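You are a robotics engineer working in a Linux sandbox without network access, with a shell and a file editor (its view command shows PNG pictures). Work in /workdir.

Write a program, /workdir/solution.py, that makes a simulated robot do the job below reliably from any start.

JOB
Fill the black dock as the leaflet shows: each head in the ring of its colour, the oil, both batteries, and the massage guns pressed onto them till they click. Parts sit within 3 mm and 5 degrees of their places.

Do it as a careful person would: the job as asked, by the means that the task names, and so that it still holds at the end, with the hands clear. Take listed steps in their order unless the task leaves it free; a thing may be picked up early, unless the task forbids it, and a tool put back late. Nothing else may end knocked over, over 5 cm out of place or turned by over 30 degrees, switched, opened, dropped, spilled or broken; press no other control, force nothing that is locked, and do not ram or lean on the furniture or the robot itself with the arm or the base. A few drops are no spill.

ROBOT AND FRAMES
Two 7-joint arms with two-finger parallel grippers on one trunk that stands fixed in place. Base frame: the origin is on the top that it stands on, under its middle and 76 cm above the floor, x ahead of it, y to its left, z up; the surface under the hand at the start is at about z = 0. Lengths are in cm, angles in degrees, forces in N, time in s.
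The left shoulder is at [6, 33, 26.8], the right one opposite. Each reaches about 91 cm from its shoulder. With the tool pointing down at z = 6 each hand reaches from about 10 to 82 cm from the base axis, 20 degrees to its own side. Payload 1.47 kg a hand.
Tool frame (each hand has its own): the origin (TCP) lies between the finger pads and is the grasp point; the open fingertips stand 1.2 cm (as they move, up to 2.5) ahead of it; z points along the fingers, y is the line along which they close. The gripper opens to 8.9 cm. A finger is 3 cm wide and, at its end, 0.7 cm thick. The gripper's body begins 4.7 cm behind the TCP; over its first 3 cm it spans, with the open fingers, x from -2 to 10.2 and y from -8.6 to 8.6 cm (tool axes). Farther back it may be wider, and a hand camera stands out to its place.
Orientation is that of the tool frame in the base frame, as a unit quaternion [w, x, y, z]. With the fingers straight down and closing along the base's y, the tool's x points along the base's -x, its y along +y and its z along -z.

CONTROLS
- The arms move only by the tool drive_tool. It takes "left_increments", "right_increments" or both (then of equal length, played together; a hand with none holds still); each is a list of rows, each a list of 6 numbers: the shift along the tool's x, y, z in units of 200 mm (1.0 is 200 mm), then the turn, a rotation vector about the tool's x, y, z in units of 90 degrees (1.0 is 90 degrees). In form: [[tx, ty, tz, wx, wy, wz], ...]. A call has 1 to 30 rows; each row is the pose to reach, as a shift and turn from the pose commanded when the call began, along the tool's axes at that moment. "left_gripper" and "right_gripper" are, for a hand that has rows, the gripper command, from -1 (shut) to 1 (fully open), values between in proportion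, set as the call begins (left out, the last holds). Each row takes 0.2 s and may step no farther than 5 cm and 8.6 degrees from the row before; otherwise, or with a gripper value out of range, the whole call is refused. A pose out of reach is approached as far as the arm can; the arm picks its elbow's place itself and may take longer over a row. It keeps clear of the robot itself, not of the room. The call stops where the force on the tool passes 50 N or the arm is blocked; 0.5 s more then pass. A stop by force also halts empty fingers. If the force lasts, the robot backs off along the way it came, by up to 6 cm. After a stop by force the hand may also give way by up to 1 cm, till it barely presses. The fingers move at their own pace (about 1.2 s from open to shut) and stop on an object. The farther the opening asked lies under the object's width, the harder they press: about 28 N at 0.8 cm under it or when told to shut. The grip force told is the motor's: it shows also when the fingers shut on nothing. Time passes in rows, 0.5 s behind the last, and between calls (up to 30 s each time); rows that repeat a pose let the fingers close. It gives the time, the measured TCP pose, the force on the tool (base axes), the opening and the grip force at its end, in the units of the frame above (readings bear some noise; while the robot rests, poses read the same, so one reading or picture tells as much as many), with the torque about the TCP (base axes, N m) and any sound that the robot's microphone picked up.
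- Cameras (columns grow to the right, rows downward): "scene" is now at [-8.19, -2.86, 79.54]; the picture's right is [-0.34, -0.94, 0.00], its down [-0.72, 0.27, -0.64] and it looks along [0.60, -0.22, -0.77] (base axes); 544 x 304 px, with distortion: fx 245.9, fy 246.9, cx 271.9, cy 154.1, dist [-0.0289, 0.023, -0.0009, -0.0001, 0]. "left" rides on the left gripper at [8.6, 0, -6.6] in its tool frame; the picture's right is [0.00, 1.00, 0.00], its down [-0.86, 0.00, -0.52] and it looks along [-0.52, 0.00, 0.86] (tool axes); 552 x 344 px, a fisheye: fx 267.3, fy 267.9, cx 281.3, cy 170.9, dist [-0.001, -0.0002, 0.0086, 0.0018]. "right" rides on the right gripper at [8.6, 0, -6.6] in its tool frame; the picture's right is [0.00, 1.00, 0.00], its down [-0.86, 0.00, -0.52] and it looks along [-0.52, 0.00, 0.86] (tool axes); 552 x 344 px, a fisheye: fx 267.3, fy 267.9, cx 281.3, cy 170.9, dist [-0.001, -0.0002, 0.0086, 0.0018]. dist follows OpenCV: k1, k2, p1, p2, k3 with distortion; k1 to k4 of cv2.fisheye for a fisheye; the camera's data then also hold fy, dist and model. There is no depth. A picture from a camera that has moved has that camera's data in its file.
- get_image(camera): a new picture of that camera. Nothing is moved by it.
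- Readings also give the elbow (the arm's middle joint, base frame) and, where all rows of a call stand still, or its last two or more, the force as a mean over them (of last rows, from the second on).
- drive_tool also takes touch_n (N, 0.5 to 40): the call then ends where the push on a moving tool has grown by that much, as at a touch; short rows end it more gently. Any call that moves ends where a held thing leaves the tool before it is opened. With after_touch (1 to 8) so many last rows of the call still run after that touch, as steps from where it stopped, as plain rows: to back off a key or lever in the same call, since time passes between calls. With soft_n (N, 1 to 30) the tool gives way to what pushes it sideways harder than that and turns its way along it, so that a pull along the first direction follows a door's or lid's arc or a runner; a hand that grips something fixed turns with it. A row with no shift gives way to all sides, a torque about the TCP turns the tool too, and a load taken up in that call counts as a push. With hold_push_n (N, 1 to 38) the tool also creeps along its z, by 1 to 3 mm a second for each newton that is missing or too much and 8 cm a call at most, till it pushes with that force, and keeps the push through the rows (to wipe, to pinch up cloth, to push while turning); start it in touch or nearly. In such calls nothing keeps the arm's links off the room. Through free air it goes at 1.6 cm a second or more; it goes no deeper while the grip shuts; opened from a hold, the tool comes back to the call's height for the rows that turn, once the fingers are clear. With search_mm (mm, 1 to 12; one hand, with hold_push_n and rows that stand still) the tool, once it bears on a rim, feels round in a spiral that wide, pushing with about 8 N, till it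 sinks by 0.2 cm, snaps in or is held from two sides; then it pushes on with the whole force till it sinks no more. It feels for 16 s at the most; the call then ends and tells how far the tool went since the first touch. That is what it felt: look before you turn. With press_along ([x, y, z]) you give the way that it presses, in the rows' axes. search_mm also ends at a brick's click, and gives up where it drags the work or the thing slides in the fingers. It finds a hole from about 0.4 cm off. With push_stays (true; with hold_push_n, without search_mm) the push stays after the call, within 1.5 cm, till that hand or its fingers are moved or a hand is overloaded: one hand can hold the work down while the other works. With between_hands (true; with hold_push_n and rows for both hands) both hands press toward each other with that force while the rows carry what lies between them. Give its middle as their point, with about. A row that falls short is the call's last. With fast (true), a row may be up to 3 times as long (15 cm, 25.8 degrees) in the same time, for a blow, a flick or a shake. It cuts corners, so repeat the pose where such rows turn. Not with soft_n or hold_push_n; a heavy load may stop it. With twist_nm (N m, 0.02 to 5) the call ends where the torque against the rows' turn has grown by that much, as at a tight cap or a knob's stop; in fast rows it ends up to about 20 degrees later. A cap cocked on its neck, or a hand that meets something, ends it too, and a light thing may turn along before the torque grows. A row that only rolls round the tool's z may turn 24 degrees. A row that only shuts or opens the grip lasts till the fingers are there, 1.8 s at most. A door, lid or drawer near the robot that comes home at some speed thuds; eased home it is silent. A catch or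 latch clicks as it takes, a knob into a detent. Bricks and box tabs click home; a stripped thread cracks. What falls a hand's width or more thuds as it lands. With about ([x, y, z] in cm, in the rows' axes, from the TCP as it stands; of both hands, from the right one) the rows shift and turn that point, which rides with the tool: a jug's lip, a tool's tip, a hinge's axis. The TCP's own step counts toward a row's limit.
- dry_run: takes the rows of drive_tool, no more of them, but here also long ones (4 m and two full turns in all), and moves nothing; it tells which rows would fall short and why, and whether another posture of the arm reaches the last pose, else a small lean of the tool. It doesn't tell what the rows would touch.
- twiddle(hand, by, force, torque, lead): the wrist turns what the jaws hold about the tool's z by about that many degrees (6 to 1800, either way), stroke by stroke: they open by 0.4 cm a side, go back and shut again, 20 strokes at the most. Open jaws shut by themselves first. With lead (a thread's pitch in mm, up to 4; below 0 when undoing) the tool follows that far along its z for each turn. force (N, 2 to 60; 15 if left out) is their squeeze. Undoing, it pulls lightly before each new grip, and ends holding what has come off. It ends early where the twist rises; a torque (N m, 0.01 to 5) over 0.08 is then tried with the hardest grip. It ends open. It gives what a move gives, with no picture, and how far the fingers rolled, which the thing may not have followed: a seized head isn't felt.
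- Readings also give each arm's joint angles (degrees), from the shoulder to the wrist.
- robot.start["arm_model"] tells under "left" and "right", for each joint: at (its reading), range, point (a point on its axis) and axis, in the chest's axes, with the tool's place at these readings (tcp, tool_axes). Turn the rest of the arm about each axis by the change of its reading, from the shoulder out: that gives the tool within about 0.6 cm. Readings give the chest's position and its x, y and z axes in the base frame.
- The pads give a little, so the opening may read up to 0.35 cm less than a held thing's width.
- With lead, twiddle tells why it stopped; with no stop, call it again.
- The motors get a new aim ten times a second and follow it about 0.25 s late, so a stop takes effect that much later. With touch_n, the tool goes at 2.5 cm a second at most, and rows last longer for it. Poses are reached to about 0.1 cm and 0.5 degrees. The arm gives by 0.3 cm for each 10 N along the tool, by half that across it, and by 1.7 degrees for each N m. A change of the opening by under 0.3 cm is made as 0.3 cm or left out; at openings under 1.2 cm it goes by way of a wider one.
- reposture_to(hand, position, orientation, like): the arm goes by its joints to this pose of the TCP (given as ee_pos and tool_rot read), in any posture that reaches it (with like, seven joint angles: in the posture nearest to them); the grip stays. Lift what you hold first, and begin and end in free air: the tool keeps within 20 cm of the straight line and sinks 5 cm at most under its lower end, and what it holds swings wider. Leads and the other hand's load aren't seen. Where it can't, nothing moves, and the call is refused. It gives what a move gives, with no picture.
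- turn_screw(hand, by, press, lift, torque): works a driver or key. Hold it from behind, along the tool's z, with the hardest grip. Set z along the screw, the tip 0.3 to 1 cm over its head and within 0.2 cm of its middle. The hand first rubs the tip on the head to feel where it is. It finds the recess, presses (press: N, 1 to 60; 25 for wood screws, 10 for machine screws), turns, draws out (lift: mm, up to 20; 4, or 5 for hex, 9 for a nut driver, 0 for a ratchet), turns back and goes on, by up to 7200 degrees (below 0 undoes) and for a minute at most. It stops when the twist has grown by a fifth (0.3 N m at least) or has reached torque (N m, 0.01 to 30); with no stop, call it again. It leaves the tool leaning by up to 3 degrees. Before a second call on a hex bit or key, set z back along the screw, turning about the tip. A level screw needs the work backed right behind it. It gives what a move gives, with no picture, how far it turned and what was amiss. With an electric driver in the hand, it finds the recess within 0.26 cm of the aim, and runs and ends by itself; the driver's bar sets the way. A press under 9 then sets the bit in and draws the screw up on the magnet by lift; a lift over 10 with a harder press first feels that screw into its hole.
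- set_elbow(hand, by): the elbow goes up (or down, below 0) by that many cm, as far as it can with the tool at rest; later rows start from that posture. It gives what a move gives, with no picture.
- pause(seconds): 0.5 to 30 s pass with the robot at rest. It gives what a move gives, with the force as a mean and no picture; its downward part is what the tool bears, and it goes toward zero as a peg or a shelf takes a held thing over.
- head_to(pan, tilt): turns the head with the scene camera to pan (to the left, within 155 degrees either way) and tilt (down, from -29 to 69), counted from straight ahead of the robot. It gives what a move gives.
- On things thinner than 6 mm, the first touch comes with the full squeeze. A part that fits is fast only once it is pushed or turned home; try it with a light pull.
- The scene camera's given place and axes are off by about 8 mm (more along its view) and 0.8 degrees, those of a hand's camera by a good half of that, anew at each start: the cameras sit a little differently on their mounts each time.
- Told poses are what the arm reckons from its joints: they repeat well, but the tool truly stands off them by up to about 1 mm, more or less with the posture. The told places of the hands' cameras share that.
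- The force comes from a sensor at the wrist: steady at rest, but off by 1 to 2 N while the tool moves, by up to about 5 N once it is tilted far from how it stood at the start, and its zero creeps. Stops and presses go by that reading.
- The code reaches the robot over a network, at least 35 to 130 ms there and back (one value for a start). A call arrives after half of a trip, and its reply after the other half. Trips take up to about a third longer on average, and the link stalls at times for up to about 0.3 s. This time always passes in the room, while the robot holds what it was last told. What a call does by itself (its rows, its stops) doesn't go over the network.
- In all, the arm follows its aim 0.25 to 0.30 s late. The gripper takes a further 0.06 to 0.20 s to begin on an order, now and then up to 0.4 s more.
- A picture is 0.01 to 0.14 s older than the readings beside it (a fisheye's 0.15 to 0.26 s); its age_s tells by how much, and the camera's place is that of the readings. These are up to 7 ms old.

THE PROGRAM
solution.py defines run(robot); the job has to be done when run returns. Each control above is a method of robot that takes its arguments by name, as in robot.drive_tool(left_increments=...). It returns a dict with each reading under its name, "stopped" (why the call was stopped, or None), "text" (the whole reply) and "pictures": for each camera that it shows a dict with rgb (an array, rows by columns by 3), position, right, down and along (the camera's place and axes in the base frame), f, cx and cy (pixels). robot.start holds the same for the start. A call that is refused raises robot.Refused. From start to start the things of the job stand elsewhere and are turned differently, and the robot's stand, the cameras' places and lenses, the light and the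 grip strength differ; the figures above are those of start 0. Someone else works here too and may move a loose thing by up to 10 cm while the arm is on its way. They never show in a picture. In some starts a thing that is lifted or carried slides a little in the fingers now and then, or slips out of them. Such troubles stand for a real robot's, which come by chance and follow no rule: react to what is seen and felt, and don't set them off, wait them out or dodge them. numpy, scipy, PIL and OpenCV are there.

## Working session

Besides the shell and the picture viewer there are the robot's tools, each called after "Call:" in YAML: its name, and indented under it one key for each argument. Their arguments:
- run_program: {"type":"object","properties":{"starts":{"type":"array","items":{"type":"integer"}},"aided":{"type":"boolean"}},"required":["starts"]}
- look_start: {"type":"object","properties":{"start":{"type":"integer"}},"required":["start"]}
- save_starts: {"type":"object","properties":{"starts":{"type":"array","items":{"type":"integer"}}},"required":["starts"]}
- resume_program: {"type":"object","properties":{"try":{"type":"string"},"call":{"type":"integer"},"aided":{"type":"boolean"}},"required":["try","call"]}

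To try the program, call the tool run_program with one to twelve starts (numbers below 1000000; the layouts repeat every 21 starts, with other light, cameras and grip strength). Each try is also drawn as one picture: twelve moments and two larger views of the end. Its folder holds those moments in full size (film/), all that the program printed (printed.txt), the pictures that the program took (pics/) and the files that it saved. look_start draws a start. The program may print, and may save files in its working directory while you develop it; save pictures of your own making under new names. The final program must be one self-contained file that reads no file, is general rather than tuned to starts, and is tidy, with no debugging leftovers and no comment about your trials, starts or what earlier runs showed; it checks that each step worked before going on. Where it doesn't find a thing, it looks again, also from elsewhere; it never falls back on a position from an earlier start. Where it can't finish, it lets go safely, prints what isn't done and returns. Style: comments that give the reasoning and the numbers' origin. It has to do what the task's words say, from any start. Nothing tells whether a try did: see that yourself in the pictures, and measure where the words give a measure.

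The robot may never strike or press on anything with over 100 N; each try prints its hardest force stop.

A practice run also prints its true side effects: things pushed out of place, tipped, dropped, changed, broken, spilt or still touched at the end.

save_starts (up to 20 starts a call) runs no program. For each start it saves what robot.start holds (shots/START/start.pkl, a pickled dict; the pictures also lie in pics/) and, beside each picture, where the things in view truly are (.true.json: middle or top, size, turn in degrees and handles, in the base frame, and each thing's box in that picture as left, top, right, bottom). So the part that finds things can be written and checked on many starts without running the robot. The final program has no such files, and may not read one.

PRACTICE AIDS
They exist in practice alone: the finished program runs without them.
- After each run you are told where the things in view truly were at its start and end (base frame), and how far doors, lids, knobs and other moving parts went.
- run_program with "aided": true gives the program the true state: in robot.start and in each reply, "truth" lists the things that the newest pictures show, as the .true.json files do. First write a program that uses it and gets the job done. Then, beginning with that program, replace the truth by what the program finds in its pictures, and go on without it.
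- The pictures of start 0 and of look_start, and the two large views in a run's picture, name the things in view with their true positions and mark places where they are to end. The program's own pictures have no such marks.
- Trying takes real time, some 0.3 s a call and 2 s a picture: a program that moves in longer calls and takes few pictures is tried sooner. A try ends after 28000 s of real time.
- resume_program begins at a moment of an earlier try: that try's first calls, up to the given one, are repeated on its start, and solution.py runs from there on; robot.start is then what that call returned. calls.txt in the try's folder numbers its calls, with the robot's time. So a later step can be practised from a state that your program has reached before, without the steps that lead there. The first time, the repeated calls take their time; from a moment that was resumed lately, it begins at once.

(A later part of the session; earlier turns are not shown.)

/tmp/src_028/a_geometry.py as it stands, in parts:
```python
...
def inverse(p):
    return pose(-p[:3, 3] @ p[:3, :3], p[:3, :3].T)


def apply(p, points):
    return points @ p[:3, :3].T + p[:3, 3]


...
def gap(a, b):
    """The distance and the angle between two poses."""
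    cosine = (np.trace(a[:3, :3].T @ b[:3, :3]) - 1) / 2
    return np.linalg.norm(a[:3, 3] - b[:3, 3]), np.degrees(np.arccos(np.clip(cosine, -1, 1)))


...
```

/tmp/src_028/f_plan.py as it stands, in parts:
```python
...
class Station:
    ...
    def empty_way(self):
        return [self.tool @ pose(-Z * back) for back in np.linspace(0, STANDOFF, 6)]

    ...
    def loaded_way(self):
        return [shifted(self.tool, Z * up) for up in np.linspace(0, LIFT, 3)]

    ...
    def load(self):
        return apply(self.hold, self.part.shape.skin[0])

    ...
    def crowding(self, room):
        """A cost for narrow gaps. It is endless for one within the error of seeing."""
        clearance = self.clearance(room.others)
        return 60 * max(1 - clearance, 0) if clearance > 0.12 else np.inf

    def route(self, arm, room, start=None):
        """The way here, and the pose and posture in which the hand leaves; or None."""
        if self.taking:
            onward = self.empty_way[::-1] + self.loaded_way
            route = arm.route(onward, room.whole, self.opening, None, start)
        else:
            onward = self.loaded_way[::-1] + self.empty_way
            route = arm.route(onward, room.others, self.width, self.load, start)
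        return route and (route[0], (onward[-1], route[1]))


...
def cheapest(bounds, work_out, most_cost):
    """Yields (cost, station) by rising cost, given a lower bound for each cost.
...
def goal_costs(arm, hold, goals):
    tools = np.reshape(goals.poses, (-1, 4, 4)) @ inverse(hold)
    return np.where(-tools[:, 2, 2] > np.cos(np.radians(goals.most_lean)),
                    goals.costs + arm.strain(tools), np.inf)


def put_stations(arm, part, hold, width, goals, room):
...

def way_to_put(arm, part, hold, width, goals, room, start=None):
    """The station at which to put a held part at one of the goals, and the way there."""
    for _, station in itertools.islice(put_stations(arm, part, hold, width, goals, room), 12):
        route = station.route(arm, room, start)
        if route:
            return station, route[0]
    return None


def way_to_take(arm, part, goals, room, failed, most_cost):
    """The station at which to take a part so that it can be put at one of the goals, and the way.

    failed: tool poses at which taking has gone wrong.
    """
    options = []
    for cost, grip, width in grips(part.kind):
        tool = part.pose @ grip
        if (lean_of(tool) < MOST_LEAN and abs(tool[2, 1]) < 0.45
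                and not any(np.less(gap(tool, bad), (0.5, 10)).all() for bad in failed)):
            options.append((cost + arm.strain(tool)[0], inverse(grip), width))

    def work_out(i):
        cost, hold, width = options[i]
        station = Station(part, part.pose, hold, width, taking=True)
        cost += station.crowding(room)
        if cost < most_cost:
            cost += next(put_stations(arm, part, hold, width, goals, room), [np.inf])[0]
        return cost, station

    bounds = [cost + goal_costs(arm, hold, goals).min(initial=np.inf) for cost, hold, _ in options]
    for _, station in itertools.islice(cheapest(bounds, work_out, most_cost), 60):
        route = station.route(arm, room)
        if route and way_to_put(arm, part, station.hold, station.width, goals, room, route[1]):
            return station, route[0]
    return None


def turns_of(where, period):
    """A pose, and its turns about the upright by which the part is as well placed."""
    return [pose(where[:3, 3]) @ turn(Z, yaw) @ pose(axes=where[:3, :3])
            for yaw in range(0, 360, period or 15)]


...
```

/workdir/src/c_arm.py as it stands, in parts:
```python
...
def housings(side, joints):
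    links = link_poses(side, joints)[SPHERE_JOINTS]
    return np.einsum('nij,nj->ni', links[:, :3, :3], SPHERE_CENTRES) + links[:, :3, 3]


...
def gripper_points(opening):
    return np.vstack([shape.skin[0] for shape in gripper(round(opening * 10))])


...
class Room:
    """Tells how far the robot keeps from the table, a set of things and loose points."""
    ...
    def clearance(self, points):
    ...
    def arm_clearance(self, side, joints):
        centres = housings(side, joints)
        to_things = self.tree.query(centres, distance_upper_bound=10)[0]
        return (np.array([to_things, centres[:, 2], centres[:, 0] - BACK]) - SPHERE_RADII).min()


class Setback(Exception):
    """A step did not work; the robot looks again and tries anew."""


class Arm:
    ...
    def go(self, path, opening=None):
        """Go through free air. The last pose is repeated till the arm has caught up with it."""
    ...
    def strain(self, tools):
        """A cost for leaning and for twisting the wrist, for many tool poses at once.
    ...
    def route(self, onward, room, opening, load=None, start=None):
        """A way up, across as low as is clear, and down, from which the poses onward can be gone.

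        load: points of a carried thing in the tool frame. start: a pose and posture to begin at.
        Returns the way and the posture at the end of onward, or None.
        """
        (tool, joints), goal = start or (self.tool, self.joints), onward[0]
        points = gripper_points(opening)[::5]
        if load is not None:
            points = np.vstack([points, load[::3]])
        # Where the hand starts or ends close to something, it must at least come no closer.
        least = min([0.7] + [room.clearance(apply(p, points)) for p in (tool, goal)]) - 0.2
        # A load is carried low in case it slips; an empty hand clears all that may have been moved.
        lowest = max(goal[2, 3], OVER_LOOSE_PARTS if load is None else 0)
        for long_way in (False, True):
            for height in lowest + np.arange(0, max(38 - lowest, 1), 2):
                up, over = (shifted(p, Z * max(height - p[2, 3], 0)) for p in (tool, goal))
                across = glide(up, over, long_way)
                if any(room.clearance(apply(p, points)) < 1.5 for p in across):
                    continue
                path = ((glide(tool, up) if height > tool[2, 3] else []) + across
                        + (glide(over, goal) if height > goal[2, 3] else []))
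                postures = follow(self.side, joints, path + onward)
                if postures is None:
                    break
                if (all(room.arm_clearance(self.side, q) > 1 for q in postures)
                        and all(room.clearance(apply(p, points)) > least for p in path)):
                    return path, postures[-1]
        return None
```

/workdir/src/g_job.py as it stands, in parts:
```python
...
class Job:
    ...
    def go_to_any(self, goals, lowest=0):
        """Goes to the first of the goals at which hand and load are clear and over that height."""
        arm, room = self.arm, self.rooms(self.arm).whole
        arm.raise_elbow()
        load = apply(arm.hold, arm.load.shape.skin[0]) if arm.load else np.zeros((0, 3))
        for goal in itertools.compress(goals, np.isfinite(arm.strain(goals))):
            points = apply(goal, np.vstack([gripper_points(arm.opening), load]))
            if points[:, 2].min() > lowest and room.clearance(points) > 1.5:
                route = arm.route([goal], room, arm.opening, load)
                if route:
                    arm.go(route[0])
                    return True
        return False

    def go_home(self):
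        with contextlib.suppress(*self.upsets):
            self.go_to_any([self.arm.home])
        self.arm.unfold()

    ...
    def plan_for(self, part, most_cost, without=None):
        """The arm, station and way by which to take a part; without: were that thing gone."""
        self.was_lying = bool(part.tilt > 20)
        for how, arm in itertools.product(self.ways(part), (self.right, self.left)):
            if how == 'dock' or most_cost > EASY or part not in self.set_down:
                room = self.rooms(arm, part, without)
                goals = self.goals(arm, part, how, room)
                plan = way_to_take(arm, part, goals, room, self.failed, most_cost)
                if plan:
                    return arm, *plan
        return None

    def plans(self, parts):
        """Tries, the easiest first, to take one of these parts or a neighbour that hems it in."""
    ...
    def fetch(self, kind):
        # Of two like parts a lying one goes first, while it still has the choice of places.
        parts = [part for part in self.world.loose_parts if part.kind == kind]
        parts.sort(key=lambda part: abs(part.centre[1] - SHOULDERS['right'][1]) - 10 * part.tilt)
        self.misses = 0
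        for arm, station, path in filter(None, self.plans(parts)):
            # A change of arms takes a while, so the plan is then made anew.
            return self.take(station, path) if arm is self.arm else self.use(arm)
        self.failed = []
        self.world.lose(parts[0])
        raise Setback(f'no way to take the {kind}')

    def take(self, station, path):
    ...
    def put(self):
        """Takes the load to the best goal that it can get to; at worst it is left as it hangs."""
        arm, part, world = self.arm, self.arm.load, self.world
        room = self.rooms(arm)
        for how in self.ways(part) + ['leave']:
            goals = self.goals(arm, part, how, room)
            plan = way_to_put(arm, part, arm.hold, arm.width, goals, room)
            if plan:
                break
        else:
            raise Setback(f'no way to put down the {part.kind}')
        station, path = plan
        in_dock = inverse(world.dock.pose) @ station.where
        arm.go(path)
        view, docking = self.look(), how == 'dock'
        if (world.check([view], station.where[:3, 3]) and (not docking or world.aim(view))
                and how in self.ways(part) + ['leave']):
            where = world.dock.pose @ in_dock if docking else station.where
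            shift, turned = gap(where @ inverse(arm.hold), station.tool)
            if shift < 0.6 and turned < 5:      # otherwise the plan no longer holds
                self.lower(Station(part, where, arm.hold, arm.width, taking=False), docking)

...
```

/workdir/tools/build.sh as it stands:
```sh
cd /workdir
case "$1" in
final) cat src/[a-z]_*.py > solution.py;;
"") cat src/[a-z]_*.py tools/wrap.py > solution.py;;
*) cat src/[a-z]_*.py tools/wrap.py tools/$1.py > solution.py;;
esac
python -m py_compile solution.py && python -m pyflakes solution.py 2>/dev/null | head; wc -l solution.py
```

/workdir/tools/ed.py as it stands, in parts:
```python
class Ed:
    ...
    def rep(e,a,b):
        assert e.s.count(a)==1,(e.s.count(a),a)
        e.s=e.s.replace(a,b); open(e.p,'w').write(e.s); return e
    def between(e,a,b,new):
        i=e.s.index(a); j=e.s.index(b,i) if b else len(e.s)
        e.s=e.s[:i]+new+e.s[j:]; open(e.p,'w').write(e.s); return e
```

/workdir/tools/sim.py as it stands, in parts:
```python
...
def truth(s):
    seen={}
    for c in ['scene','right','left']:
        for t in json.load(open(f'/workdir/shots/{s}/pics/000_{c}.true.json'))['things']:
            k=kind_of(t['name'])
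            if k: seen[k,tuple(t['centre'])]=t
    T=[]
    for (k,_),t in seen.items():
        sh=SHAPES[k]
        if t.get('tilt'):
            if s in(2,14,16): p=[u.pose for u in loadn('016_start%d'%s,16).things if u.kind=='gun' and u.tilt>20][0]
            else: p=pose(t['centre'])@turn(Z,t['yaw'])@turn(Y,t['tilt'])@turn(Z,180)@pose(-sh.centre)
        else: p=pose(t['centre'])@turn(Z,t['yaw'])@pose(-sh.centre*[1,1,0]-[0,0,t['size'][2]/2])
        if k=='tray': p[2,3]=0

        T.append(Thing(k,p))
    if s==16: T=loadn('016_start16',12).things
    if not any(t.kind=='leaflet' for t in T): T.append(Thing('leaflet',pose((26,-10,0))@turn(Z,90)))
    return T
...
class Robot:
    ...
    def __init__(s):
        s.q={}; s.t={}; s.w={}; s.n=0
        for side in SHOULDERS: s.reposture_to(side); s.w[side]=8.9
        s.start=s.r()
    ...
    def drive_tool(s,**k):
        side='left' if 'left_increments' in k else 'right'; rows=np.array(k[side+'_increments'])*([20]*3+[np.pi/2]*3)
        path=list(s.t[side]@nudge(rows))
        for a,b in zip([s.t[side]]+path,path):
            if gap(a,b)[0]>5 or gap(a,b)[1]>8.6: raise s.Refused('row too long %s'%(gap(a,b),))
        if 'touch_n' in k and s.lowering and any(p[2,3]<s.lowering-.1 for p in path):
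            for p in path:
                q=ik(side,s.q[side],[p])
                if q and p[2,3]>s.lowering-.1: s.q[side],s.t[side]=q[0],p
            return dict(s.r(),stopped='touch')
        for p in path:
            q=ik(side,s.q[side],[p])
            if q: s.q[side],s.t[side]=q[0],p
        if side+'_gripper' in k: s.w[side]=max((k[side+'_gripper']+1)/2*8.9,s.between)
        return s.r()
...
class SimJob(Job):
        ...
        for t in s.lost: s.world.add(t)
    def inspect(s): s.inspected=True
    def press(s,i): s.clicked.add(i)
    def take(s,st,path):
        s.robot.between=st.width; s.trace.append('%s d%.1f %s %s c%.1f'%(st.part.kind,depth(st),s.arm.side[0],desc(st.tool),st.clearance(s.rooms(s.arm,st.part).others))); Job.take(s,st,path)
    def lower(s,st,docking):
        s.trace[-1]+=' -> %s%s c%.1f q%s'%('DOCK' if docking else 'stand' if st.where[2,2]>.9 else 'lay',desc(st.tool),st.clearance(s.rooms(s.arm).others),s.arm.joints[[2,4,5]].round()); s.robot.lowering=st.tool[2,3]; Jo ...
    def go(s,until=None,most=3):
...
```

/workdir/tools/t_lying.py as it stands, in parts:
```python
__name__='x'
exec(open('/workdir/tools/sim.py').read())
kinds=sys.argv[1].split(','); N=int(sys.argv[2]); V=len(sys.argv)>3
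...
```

```bash
cd /workdir; export OMP_NUM_THREADS=1; cat > /tmp/e3.py <<'EOF'
exec(open('/workdir/tools/ed.py').read())
c=Ed('c_arm.py')
c.rep('''class Setback(Exception):''','''def narrowness(clearance):
    """The cost of passing something by so little; 1 cm covers all errors of model and sight."""
    return 60 * max(1 - clearance, 0)


# A way to go, the tool's pose and the posture at which it all ends, and what it costs.
Route = collections.namedtuple('Route', 'path end cost')


def best_route(goals, route_to, most_cost=np.inf):
    """The goal and its route that cost least together. goals: (cost, goal) by rising cost."""
    best = None
    for cost, goal in goals:
        if cost >= most_cost:
            break
        route = route_to(goal)
        if route and cost + route.cost < most_cost:
            best, most_cost = (goal, route), cost + route.cost
    return best


class Setback(Exception):''')
c.rep("""        load: points of a carried thing in the tool frame. start: a pose and posture to begin at.
        Returns the way and the posture at the end of onward, or None.
""","""        load: points of a carried thing in the tool frame. start: a pose and posture to begin at.
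""")
c.between("                if (all(room.arm_clearance(self.side, q) > 1 for q in postures)","ZZZZ" ,"") if 0 else None
c.rep("""                if (all(room.arm_clearance(self.side, q) > 1 for q in postures)
                        and all(room.clearance(apply(p, points)) > least for p in path)):
                    return path, postures[-1]
""","""                # The same holds for the arm, whose spheres stand up to 0.5 cm out of its housings.
                gaps = [room.arm_clearance(self.side, q) for q in postures]
                at_work = min(gaps[len(path):])
                if at_work < -0.5:
                    break
                if (min(gaps) > min(gaps[0], at_work, 1) - 0.2
                        and all(room.clearance(apply(p, points)) > least for p in path)):
                    return Route(path, (onward[-1], postures[-1]), narrowness(at_work))
""")
p=Ed('f_plan.py')
p.rep("return 60 * max(1 - clearance, 0) if clearance","return narrowness(clearance) if clearance")
p.between("    def route(self, arm, room, start=None):","Rooms = ",'''    def route(self, arm, room, start=None):
        """The route here and away again, or None."""
        if self.taking:
            onward = self.empty_way[::-1] + self.loaded_way
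            return arm.route(onward, room.whole, self.opening, None, start)
        onward = self.loaded_way[::-1] + self.empty_way
        return arm.route(onward, room.others, self.width, self.load, start)


''')
p.between("def way_to_put(","def way_to_take(",'''def way_to_put(arm, part, hold, width, goals, room, start=None):
    """The station at which to put a held part at one of the goals, and the route there."""
    stations = itertools.islice(put_stations(arm, part, hold, width, goals, room), 12)
    return best_route(stations, lambda station: station.route(arm, room, start))


''')
p.rep("""so that it can be put at one of the goals, and the way.
""","""so that it can be put at one of the goals, and the route.
""")
p.between("    bounds = [cost + goal_costs(","def turns_of(",'''    def route_to(station):
        route = station.route(arm, room)
        put = route and way_to_put(arm, part, station.hold, station.width, goals, room, route.end)
        return put and route._replace(cost=route.cost + put[1].cost)

    bounds = [cost + goal_costs(arm, hold, goals).min(initial=np.inf) for cost, hold, _ in options]
    stations = itertools.islice(cheapest(bounds, work_out, most_cost), 60)
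    return best_route(stations, route_to, most_cost)


''')
g=Ed('g_job.py')
g.between("        for goal in itertools.compress(goals, np.isfinite(arm.strain(goals))):","    def go_home(self)",'''        points = np.vstack([gripper_points(arm.opening), load])
        clear = ((0, goal) for goal in itertools.compress(goals, np.isfinite(arm.strain(goals)))
                 if apply(goal, points)[:, 2].min() > lowest
                 and room.clearance(apply(goal, points)) > 1.5)
        best = best_route(clear, lambda goal: arm.route([goal], room, arm.opening, load),
                          narrowness(0.3))
        if best:
            arm.go(best[1].path)
        return bool(best)

''')
g.rep("""        for arm, station, path in filter(None, self.plans(parts)):
            # A change of arms takes a while, so the plan is then made anew.
            return self.take(station, path) if""","""        for arm, station, route in filter(None, self.plans(parts)):
            # A change of arms takes a while, so the plan is then made anew.
            return self.take(station, route.path) if""")
g.rep("""        station, path = plan
        in_dock = inverse(world.dock.pose) @ station.where
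        arm.go(path)
""","""        station, route = plan
        in_dock = inverse(world.dock.pose) @ station.where
        arm.go(route.path)
""")
g.rep("The arm, station and way by which","The arm, station and route by which")
EOF
python /tmp/e3.py; awk 'length>100' src/*.py; sh tools/build.sh; cat tools/laid.py; grep -n "way_to_put\|way_to_take\|\.route(" tools/*.py
```

```text
2118 solution.py


# dev only: gently lay some parts on the bare table first, to practise standing them up again
def plan_lays(job):
    if not hasattr(job,'lays'):
        rng=np.random.default_rng(int(abs(job.world.dock.centre[0])*1000))
        job.lays=set(rng.permutation(['cushion','wedge','fork','bullet','flat','ball','fork','wedge','battery'])[:3]); log('LAYS',job.lays)
_ways3=Job.ways
def ways3(self,part):
    plan_lays(self)
    if part.kind in self.lays and part.kind==self.wanted: return ['lay']
    return _ways3(self,part)
Job.ways=ways3
_lower3=Job.lower
def lower3(self,station,docking):
    self.lays.discard(station.part.kind)
    return _lower3(self,station,docking)
Job.lower=lower3
_fetch3=Job.fetch
def fetch3(self,kind):
    plan_lays(self)
    if kind in self.lays:
        part=[p for p in self.world.loose_parts if p.kind==kind]; part.sort(key=lambda part: abs(part.centre[1]+33)-10*part.tilt)
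        if not self.plan_for(part[0],np.inf): log('CANNOT LAY',kind); self.lays.discard(kind)
        else:
            arm,station,path=self.plan_for(part[0],np.inf); self.misses=0
            return self.take(station,path) if arm is self.arm else self.use(arm)
    return _fetch3(self,kind)
Job.fetch=fetch3
tools/collect.py:21:        r=a.route(goal,Room(things),8.9)
tools/collect.py:32:    R.go(R.route(R.home,Room([]),8.9)[0])
tools/t_plan.py:31:                    w=way_to_take(arm,part,goals,lean,room)
```

```bash
cd /workdir; export OMP_NUM_THREADS=1; sed -i 's/arm,station,path=self.plan_for/arm,station,route=self.plan_for/; s/self.take(station,path) if/self.take(station,route.path) if/' tools/laid.py; grep -n "path" tools/wrong.py; python - <<'EOF'
s=open('tools/sim.py').read()
s=s.replace("Job.take(s,st,path)\n","Job.take(s,st,path); s.gap('take '+st.part.kind)\n")
s=s.replace("Job.lower(s,st,docking); ","Job.lower(s,st,docking); s.gap('put '+st.part.kind); ")
s=s.replace("    def inspect(s)","""    def gap(s,what):
        leaf=Room([s.world.leaflet],np.zeros((1,3))+1000); g=min(leaf.arm_clearance(k,q) for k,q in s.robot.hist[::2]); s.robot.hist=[]
        if g<.8: s.trace.insert(0,'!gap %s %.2f'%(what,g))
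    def inspect(s)""")
s=s.replace("s.q={}; s.t={};","s.hist=[]; s.q={}; s.t={};")
s=s.replace("            if q: s.q[side],s.t[side]=q[0],p\n        if side+","            if q: s.q[side],s.t[side]=q[0],p; s.hist.append((side,q[0]))\n        if side+")
open('tools/sim.py','w').write(s)
EOF
(timeout 570 python tools/sim.py 0 1 2 3 4 5 6 7 8 9 10 > /tmp/s1a.txt 2>&1 &) ; timeout 570 python tools/sim.py 11 12 13 14 15 16 17 18 19 20 > /tmp/s1b.txt 2>&1; sleep 5; cat /tmp/s1a.txt /tmp/s1b.txt | cut -c1-200
```

```text
0 31s undone []
    cus1.9 wed2.6 gun1.9 for1.9 bul1.2 fla1.2 bal1.9 oil2.6 bat1.2 bat1.2 gun2.6 gun2.6
    gun d1.9 r (53,3) y-86 l15v c0.9 -> stand(42,-8) y-150 l15v c1.6 q[ 2.  1. 66.]
1 22s undone []
    cus1.9 wed2.6 for1.9 bul1.2 fla1.2 bal1.9 oil2.6 bat1.2 bat1.2 gun2.6 gun2.6
    flat d1.2 r (63,18) y-145 l30^ c1.2 -> DOCK(60,-22) y156 l30^ c0.7 q[-16. -47.  19.]
2 30s undone []
    cus1.9 wed2.6 for1.9 bul1.2 fla1.2 bal1.9 oil2.6 bat1.2 bat1.2 gun0.7 gun2.6
    flat d1.2 r (64,16) y-148 l30^ c1.3 -> DOCK(66,-21) y161 l30^ c0.7 q[-14. -36.  18.]
    ball d1.9 r (65,0) y-178 l0 c0.5 -> DOCK(66,-28) y-169 l0 c1.0 q[ 4. -3. 54.]
    gun d0.7 l (55,2) y5 l16^ c0.3 -> DOCK(54,-11) y-94 l75v c0.4 q[22. 88. 55.]
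3 25s undone []
    cus1.9 wed2.6 gun2.6 for2.6 for1.9 bul1.2 fla1.2 bal1.9 oil2.6 bat1.2 bat1.2 gun2.6 gun2.6
    gun d2.6 r (57,7) y-88 l0 c1.2 -> stand(46,-8) y-150 l0 c1.6 q[ 0. -0. 47.]
    fork d2.6 l (64,5) y118 l0 c1.6 -> stand(46,-20) y120 l0 c1.6 q[ 20. -16.  64.]
    flat d1.2 r (65,14) y-148 l30^ c1.2 -> DOCK(69,-22) y166 l30^ c0.7 q[ -6. -36.  17.]
4 55s undone []
    cus1.9 wed2.6 for1.9 bul1.2 fla1.2 bal1.9 oil2.6 bat1.2 bat1.2 gun2.6 gun2.6
    !gap take battery 0.33
    fork d1.9 l (64,9) y-158 l0 c0.4 -> DOCK(48,-20) y89 l0 c1.0 q[ 35. -29.  70.]
    flat d1.2 l (67,16) y90 l30^ c1.3 -> DOCK(55,-25) y119 l30^ c0.7 q[-1. 16. 24.]
    battery d1.2 r (58,18) y-90 l15^ c0.4 -> DOCK(48,-12) y179 l15^ c1.0 q[ -8. -16.  24.]
5 22s undone []
    cus1.9 wed2.6 for2.6 for1.9 bul1.2 fla0.7 bal1.9 oil2.6 bat1.2 bat1.2 gun2.6 gun2.6
    fork d2.6 l (66,2) y170 l0 c0.1 -> stand(42,12) y120 l0 c1.6 q[29. -2. 39.]
6 32s undone []
    cus1.9 wed2.6 for1.9 bul1.2 fla1.2 bal1.9 oil2.6 bat1.2 bat1.2 gun0.8 gun2.6
    flat d1.2 r (63,17) y-142 l30^ c1.3 -> DOCK(63,-20) y150 l30^ c0.7 q[-19. -38.  24.]
    gun d0.8 r (54,5) y150 l32v c0.2 -> DOCK(50,-11) y90 l60^ c0.6 q[-10. -34. 100.]
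7 36s undone []
    cus1.9 wed2.6 for1.2 for1.9 bul1.2 fla1.2 bal1.9 oil2.6 bat1.2 bat1.2 gun2.6 gun2.6
    fork d1.2 l (67,10) y99 l0 c0.5 -> stand(50,-0) y150 l0 c1.4 q[13. -7. 50.]
    flat d1.2 l (67,16) y90 l30^ c1.3 -> DOCK(63,-19) y150 l30^ c0.7 q[-16.   8.  26.]
    battery d1.2 r (58,18) y-90 l15^ c0.4 -> DOCK(50,-27) y-90 l15^ c1.0 q[ 0. 22. 43.]
8 57s undone []
    cus1.9 wed2.6 for1.9 bul1.2 fla1.2 bal1.9 oil2.6 bat1.2 bat1.2 gun2.6 gun2.6
    !gap take battery 0.48
    !gap put battery 0.43
    !gap take battery 0.25
    !gap put wedge 0.71
    !gap take wedge 0.43
    flat d1.2 l (66,16) y94 l30^ c1.3 -> DOCK(56,-28) y132 l30^ c0.7 q[-9. 10. 29.]
    battery d1.2 r (57,16) y-86 l15^ c0.4 -> DOCK(46,-18) y-168 l15^ c1.0 q[-6. -8. 20.]
9 36s undone []
    cus1.9 wed2.6 gun2.6 for1.9 bul1.2 fla1.2 bal1.9 oil2.6 bat1.2 bat1.2 gun2.6 gun2.6
    !gap take battery 0.75
    gun d2.6 r (58,8) y-90 l0 c1.1 -> stand(46,-40) y180 l0 c1.6 q[-16.  -1.  44.]
    flat d1.2 r (66,15) y-150 l30^ c1.3 -> DOCK(59,-26) y115 l30^ c0.7 q[-14. -36.  45.]
10 33s undone []
    cus1.9 wed2.6 for1.9 bul1.2 fla0.7 bal1.9 oil2.6 bat1.2 bat1.2 gun2.6 gun2.6
    flat d0.7 l (65,17) y172 l15^ c1.4 -> DOCK(54,-25) y132 l15^ c1.0 q[ 21. -23.  53.]
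    battery d1.2 r (57,18) y-83 l15^ c0.4 -> DOCK(47,-12) y177 l15^ c1.0 q[ -8. -18.  25.]
11 92s undone []
    cus1.9 wed2.6 for1.9 bul1.2 fla1.2 bal1.9 oil2.6 bat1.2 bat1.2 gun2.6 gun2.6
    !gap take battery 0.41
    !gap put battery 0.03
    !gap take battery -0.18
    !gap take ball 0.48
    !gap put wedge -0.10
    !gap take wedge -0.34
    !gap put cushion 0.31
    !gap take cushion 0.14
    flat d1.2 l (66,14) y152 l0 c1.6 -> DOCK(57,-13) y133 l0 c1.0 q[ 18. -15.  69.]
    battery d1.2 r (57,16) y-88 l15^ c0.4 -> DOCK(49,-26) y178 l15^ c1.0 q[-11. -10.  20.]
12 22s undone []
    cus1.9 wed2.6 for1.9 bul1.2 fla1.2 bal1.9 oil2.6 bat1.2 bat1.2 gun2.6 gun2.6
    battery d1.2 r (57,14) y-92 l15^ c0.4 -> DOCK(54,-33) y-97 l15^ c1.0 q[10. 19. 44.]
13 30s undone []
    cus1.9 wed2.6 for1.9 bul1.2 fla1.2 bal1.9 oil2.6 bat1.2 bat1.2 gun1.2 gun1.2 gun2.6
    !gap take battery 0.60
    !gap put wedge 0.16
    !gap take wedge -0.09
    !gap take cushion 0.79
    gun d1.2 l (50,-1) y154 l2 c0.2 -> lay(36,13) y150 l0 c1.4 q[28.  4. 34.]
    gun d1.2 r (36,12) y-30 l30^ c0.8 -> DOCK(51,-17) y-94 l60v c0.6 q[-17. -32.  95.]
14 28s undone []
    cus1.9 wed2.6 for1.9 bul1.2 fla1.2 bal1.9 oil2.6 bat1.2 bat1.2 gun0.5 gun1.2 gun2.6
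    gun d0.5 r (59,4) y-120 l4 c0.1 -> lay(45,3) y150 l0 c1.6 q[13. -7. 45.]
    gun d1.2 r (44,4) y-30 l30v c0.8 -> DOCK(52,-12) y86 l60^ c0.6 q[-22. -26. 100.]
15 33s undone []
    cus1.9 wed2.6 gun1.9 for1.9 bul1.2 fla1.2 bal1.9 oil2.6 bat1.2 bat2.6 bat1.2 gun2.6 gun2.6
    gun d1.9 r (57,10) y-94 l0 c1.1 -> stand(46,-44) y150 l0 c1.6 q[-21.  -1.  45.]
    flat d1.2 r (66,16) y-154 l30^ c1.3 -> DOCK(61,-20) y153 l30^ c0.7 q[-43. -17.  17.]
    battery d2.6 r (58,20) y-94 l30^ c1.3 -> stand(46,8) y-90 l30^ c1.5 q[40. 19. 18.]
16 36s undone []
    cus1.9 wed2.6 for1.9 bul1.2 fla1.2 bal1.9 oil2.6 bat1.2 bat2.6 bat1.2 gun0.7 gun2.6
    flat d1.2 r (66,17) y-149 l30^ c1.2 -> DOCK(69,-19) y155 l30^ c0.7 q[-21. -25.  23.]
    battery d2.6 r (58,21) y-93 l30^ c1.3 -> stand(46,0) y-90 l30^ c1.5 q[36. 39. 23.]
    gun d0.7 l (55,7) y-20 l17^ c0.2 -> DOCK(55,-12) y-85 l75v c0.1 q[24. 99. 47.]
17 23s undone []
    cus1.9 wed2.6 for1.9 bul1.2 fla1.2 bal1.9 oil2.6 bat1.2 bat1.2 gun2.6 gun2.6
    battery d1.2 r (58,14) y-89 l15^ c0.4 -> DOCK(54,-34) y95 l15^ c1.0 q[-10. -19.  44.]
18 28s undone []
    cus1.9 wed2.6 for1.9 bul1.2 fla1.2 bal1.9 oil2.6 bat1.2 bat1.2 gun2.6 gun2.6
    flat d1.2 l (65,16) y92 l30^ c1.4 -> DOCK(57,-27) y115 l30^ c0.7 q[-0. 16. 31.]
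    battery d1.2 r (57,17) y-88 l15^ c0.4 -> DOCK(51,-14) y175 l15^ c1.0 q[-11. -14.  25.]
19 66s undone []
    cus1.9 wed2.6 gun2.6 for1.9 bul1.2 fla1.2 bal1.9 oil2.6 bat1.2 bat1.2 gun2.6 gun2.6
    !gap put battery -0.06
    !gap take battery 0.38
    !gap take flat 0.74
    !gap put wedge 0.11
    !gap take wedge -0.17
    !gap put cushion 0.05
    !gap take cushion -0.23
    gun d2.6 r (57,3) y-92 l15v c1.3 -> stand(42,12) y-120 l15v c1.6 q[ 8. -7. 79.]
20 97s undone [1, 2, 3, 4, 5, 6, 7, 8, 9, 10]
    cus1.9 bat0.7 gun2.6
    !gap put gun 0.21
    !gap take gun -0.24
    !gap put battery -0.26
    !gap take battery -0.48
    !gap put cushion -0.18
    !gap take cushion -0.39
    battery d0.7 r (58,-60) y89 l15^ c0.7 -> stand(46,-44) y120 l15^ c1.6 q[  2. -24.  28.]
    gun d2.6 r (58,-50) y89 l15^ c1.6 -> stand(42,-20) y-150 l15^ c1.6 q[14. 14. 24.]
    !! no way to take the wedge
    !! no way to take the wedge
    !! no way to take the wedge
```

```bash
cd /workdir; export OMP_NUM_THREADS=1; cat > /tmp/e4.py <<'EOF'
exec(open('/workdir/tools/ed.py').read())
c=Ed('c_arm.py')
c.rep("""                # The same holds for the arm, whose spheres stand up to 0.5 cm out of its housings.
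""","""                # The same holds for the arm. Its spheres stand up to 0.5 cm out of its housings,
                # and the leaflet's far edge is only known to 1 cm, so a plan may overlap by that.
""")
c.rep("if at_work < -0.5:","if at_work < -1.5:")
EOF
python /tmp/e4.py; sh tools/build.sh;  timeout 570 python tools/sim.py 20 11 | cut -c1-200; python - <<'EOF'
import json,glob
for s in range(21):
    for c in ['scene','right','left']:
        t=[t for t in json.load(open(f'/workdir/shots/{s}/pics/000_{c}.true.json'))['things'] if 'leaflet' in t['name']]
        if t: print(s,t[0]['centre'],t[0]['yaw']); break
import pickle
for d in sorted(glob.glob('/workdir/runs/0[12]*_start*')):
    s=int(d.split('start')[1])
    if s%21 in (20,11,19):
        try: D=pickle.load(open(d+'/p_002.pkl','rb'))
        except: continue
        print(d[14:],s%21,[(t['centre'],t['yaw']) for t in D['truth'] if 'leaflet' in t['name'] or t['name'].endswith('dock')])
EOF
```

```text
2119 solution.py
20 224s undone []
    cus1.9 wed2.6 for1.9 bul1.2 fla1.2 bal1.9 oil2.6 bat1.2 bat1.2 gun2.6 gun2.6 gun2.6
    !gap take gun -0.22
    !gap put gun 0.35
    !gap take gun -0.24
    !gap put battery -0.70
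    !gap take battery -0.93
    !gap put oil 0.27
    !gap take oil 0.26
    !gap take ball -0.22
    !gap take flat 0.49
    !gap put fork 0.52
    !gap take fork 0.01
    !gap put wedge -1.04
    !gap take wedge -1.29
    !gap put cushion -0.63
    !gap take cushion -0.82
    flat d1.2 l (66,17) y180 l15^ c1.5 -> DOCK(53,-22) y144 l15^ c1.0 q[ 21. -26.  48.]
    battery d1.2 l (58,20) y90 l30^ c1.6 -> DOCK(65,-12) y99 l30^ c0.7 q[ 9. 25. 40.]
    gun d2.6 r (58,9) y90 l0 c1.6 -> stand(46,-4) y-150 l0 c1.6 q[ 37. -12.  48.]
    gun d2.6 r (45,-4) y30 l30^ c1.6 -> DOCK(67,-27) y-171 l30^ c1.5 q[-18.  18.  18.]
11 91s undone []
    cus1.9 wed2.6 for1.9 bul1.2 fla1.2 bal1.9 oil2.6 bat1.2 bat1.2 gun2.6 gun2.6
    !gap take battery 0.41
    !gap put battery 0.03
    !gap take battery -0.18
    !gap take ball 0.48
    !gap put wedge -0.10
    !gap take wedge -0.34
    !gap put cushion 0.31
    !gap take cushion 0.14
    flat d1.2 l (66,14) y152 l0 c1.6 -> DOCK(57,-13) y133 l0 c1.0 q[ 18. -15.  69.]
    battery d1.2 r (57,16) y-88 l15^ c0.4 -> DOCK(49,-26) y178 l15^ c1.0 q[-11. -10.  20.]
0 [24.0, -11.8, 13.3] 96.0
1 [26.5, -14.6, 13.3] 96.0
2 [25.2, -14.5, 13.3] 88.0
3 [29.1, -7.4, 13.3] 84.0
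4 [24.0, -12.0, 13.3] 93.0
5 [31.3, -15.3, 13.3] 77.0
6 [26.5, -12.0, 13.3] 85.0
8 [23.8, -9.4, 13.3] 90.0
9 [28.3, -9.0, 13.3] 81.0
10 [24.9, -15.5, 13.3] 98.0
11 [23.3, -13.8, 13.3] 88.0
12 [27.2, -12.4, 13.3] 86.0
13 [25.2, -16.3, 13.3] 83.0
14 [23.0, -8.5, 13.3] 96.0
16 [26.1, -7.3, 13.3] 88.0
17 [27.6, -16.5, 13.3] 96.0
18 [26.5, -14.8, 13.3] 100.0
19 [23.0, -18.3, 13.3] 88.0
20 [23.2, -8.9, 13.3] 85.0
019_start41 20 [([60.0, -20.8, 1.4], -81.0), ([23.2, -8.9, 13.3], 85.0)]
020_start32 11 [([56.8, -20.0, 1.4], 178.0), ([23.3, -13.8, 13.3], 88.0)]
021_start40 19 [([57.9, -25.6, 1.4], 89.0), ([23.0, -18.3, 13.3], 88.0)]
021_start62 20 [([60.0, -20.8, 1.4], -81.0), ([23.2, -8.9, 13.3], 85.0)]
026_start74 11 [([56.8, -20.0, 1.4], 178.0), ([23.3, -13.8, 13.3], 88.0)]
027_start103 19 [([57.9, -25.6, 1.4], 89.0), ([23.0, -18.3, 13.3], 88.0)]
028_start124 19 [([57.9, -25.6, 1.4], 89.0), ([23.0, -18.3, 13.3], 88.0)]
```

```bash
cd /workdir; export OMP_NUM_THREADS=1; sed -i "s/        if k=='tray': p\[2,3\]=0/        if k=='tray': p[2,3]=0\n        if k=='leaflet': p=pose((*t['centre'][:2],0))@turn(Z,t['yaw'])/" tools/sim.py; (timeout 570 python tools/sim.py 20 13 14 4 > /tmp/s1a.txt 2>&1 &) ; timeout 570 python tools/sim.py 19 11 8 0 10 > /tmp/s1b.txt 2>&1; sleep 20; cat /tmp/s1a.txt /tmp/s1b.txt | cut -c1-200
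```

```text
20 47s undone []
    cus1.9 wed2.6 for1.9 bul1.2 fla1.2 bal1.9 oil2.6 bat1.2 bat2.6 bat1.2 gun2.6 gun2.6
    !gap put battery 0.45
    !gap take battery 0.26
    !gap take fork 0.56
    !gap put wedge 0.30
    !gap take wedge 0.08
    !gap take cushion 0.63
    flat d1.2 l (66,17) y180 l15^ c1.5 -> DOCK(53,-22) y144 l15^ c1.0 q[ 21. -26.  48.]
    battery d2.6 l (58,19) y-90 l0 c1.3 -> stand(46,4) y150 l0 c1.6 q[ 32. -15.  43.]
13 28s undone []
    cus1.9 wed2.6 for1.9 bul1.2 fla1.2 bal1.9 oil2.6 bat1.2 bat1.2 gun1.2 gun1.2 gun2.6
    gun d1.2 l (50,-1) y154 l2 c0.2 -> lay(36,13) y150 l0 c1.4 q[28.  4. 34.]
    gun d1.2 r (36,12) y-30 l30^ c0.8 -> DOCK(51,-17) y-94 l60v c0.6 q[-17. -32.  95.]
14 28s undone []
    cus1.9 wed2.6 for1.9 bul1.2 fla1.2 bal1.9 oil2.6 bat1.2 bat1.2 gun0.5 gun1.2 gun2.6
    gun d0.5 r (59,4) y-120 l4 c0.1 -> lay(44,-2) y120 l0 c1.6 q[ 9. -3. 41.]
    gun d1.2 r (43,-1) y-60 l30v c0.8 -> DOCK(52,-12) y86 l60^ c0.6 q[-22. -26. 100.]
4 59s undone []
    cus1.9 wed2.6 for1.9 bul1.2 fla1.2 bal1.9 oil2.6 bat1.2 bat1.2 gun2.6 gun2.6
    fork d1.9 l (64,9) y-158 l0 c0.4 -> DOCK(48,-20) y89 l0 c1.0 q[ 35. -29.  70.]
    flat d1.2 l (67,16) y90 l30^ c1.3 -> DOCK(55,-25) y119 l30^ c0.7 q[-1. 16. 24.]
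    battery d1.2 r (58,18) y-90 l15^ c0.4 -> DOCK(48,-12) y179 l15^ c1.0 q[ -8. -16.  24.]
19 26s undone []
    cus1.9 wed2.6 gun2.6 for1.9 bul1.2 fla1.2 bal1.9 oil2.6 bat1.2 bat1.2 gun2.6 gun2.6
    !gap take wedge 0.67
    gun d2.6 r (57,3) y-92 l15v c1.3 -> stand(42,12) y-120 l15v c1.6 q[ 8. -7. 79.]
11 26s undone []
    cus1.9 wed2.6 for1.9 bul1.2 fla0.8 bal1.9 oil2.6 bat1.2 bat1.2 gun2.6 gun2.6
    battery d1.2 r (57,16) y-88 l15^ c0.4 -> DOCK(49,-26) y178 l15^ c1.0 q[ 5. -8. 20.]
8 48s undone []
    cus1.9 wed2.6 for1.9 bul1.2 fla1.2 bal2.6 oil2.6 bat1.2 bat1.2 gun2.6 gun2.6
    flat d1.2 l (66,16) y94 l30^ c1.3 -> DOCK(56,-28) y132 l30^ c0.7 q[-9. 10. 29.]
    battery d1.2 r (57,16) y-86 l15^ c0.4 -> DOCK(46,-18) y-168 l15^ c1.0 q[-5. -8. 20.]
0 31s undone []
    cus1.9 wed2.6 gun1.9 for1.9 bul1.2 fla1.2 bal1.9 oil2.6 bat1.2 bat1.2 gun2.6 gun2.6
    gun d1.9 r (53,3) y-86 l15v c0.9 -> stand(42,-8) y-150 l15v c1.6 q[ 2.  1. 66.]
10 36s undone []
    cus1.9 wed2.6 for1.9 bul1.2 fla0.7 bal1.9 oil2.6 bat1.2 bat1.2 gun2.6 gun2.6
    flat d0.7 l (65,17) y172 l15^ c1.4 -> DOCK(54,-25) y132 l15^ c1.0 q[ 21. -23.  53.]
    battery d1.2 r (57,18) y-83 l15^ c0.4 -> DOCK(47,-12) y177 l15^ c1.0 q[ -8. -18.  25.]
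```

```bash
cd /workdir; rm -rf /tmp/src_030; cp -r src /tmp/src_030; sh tools/build.sh
```

```text
2119 solution.py
```

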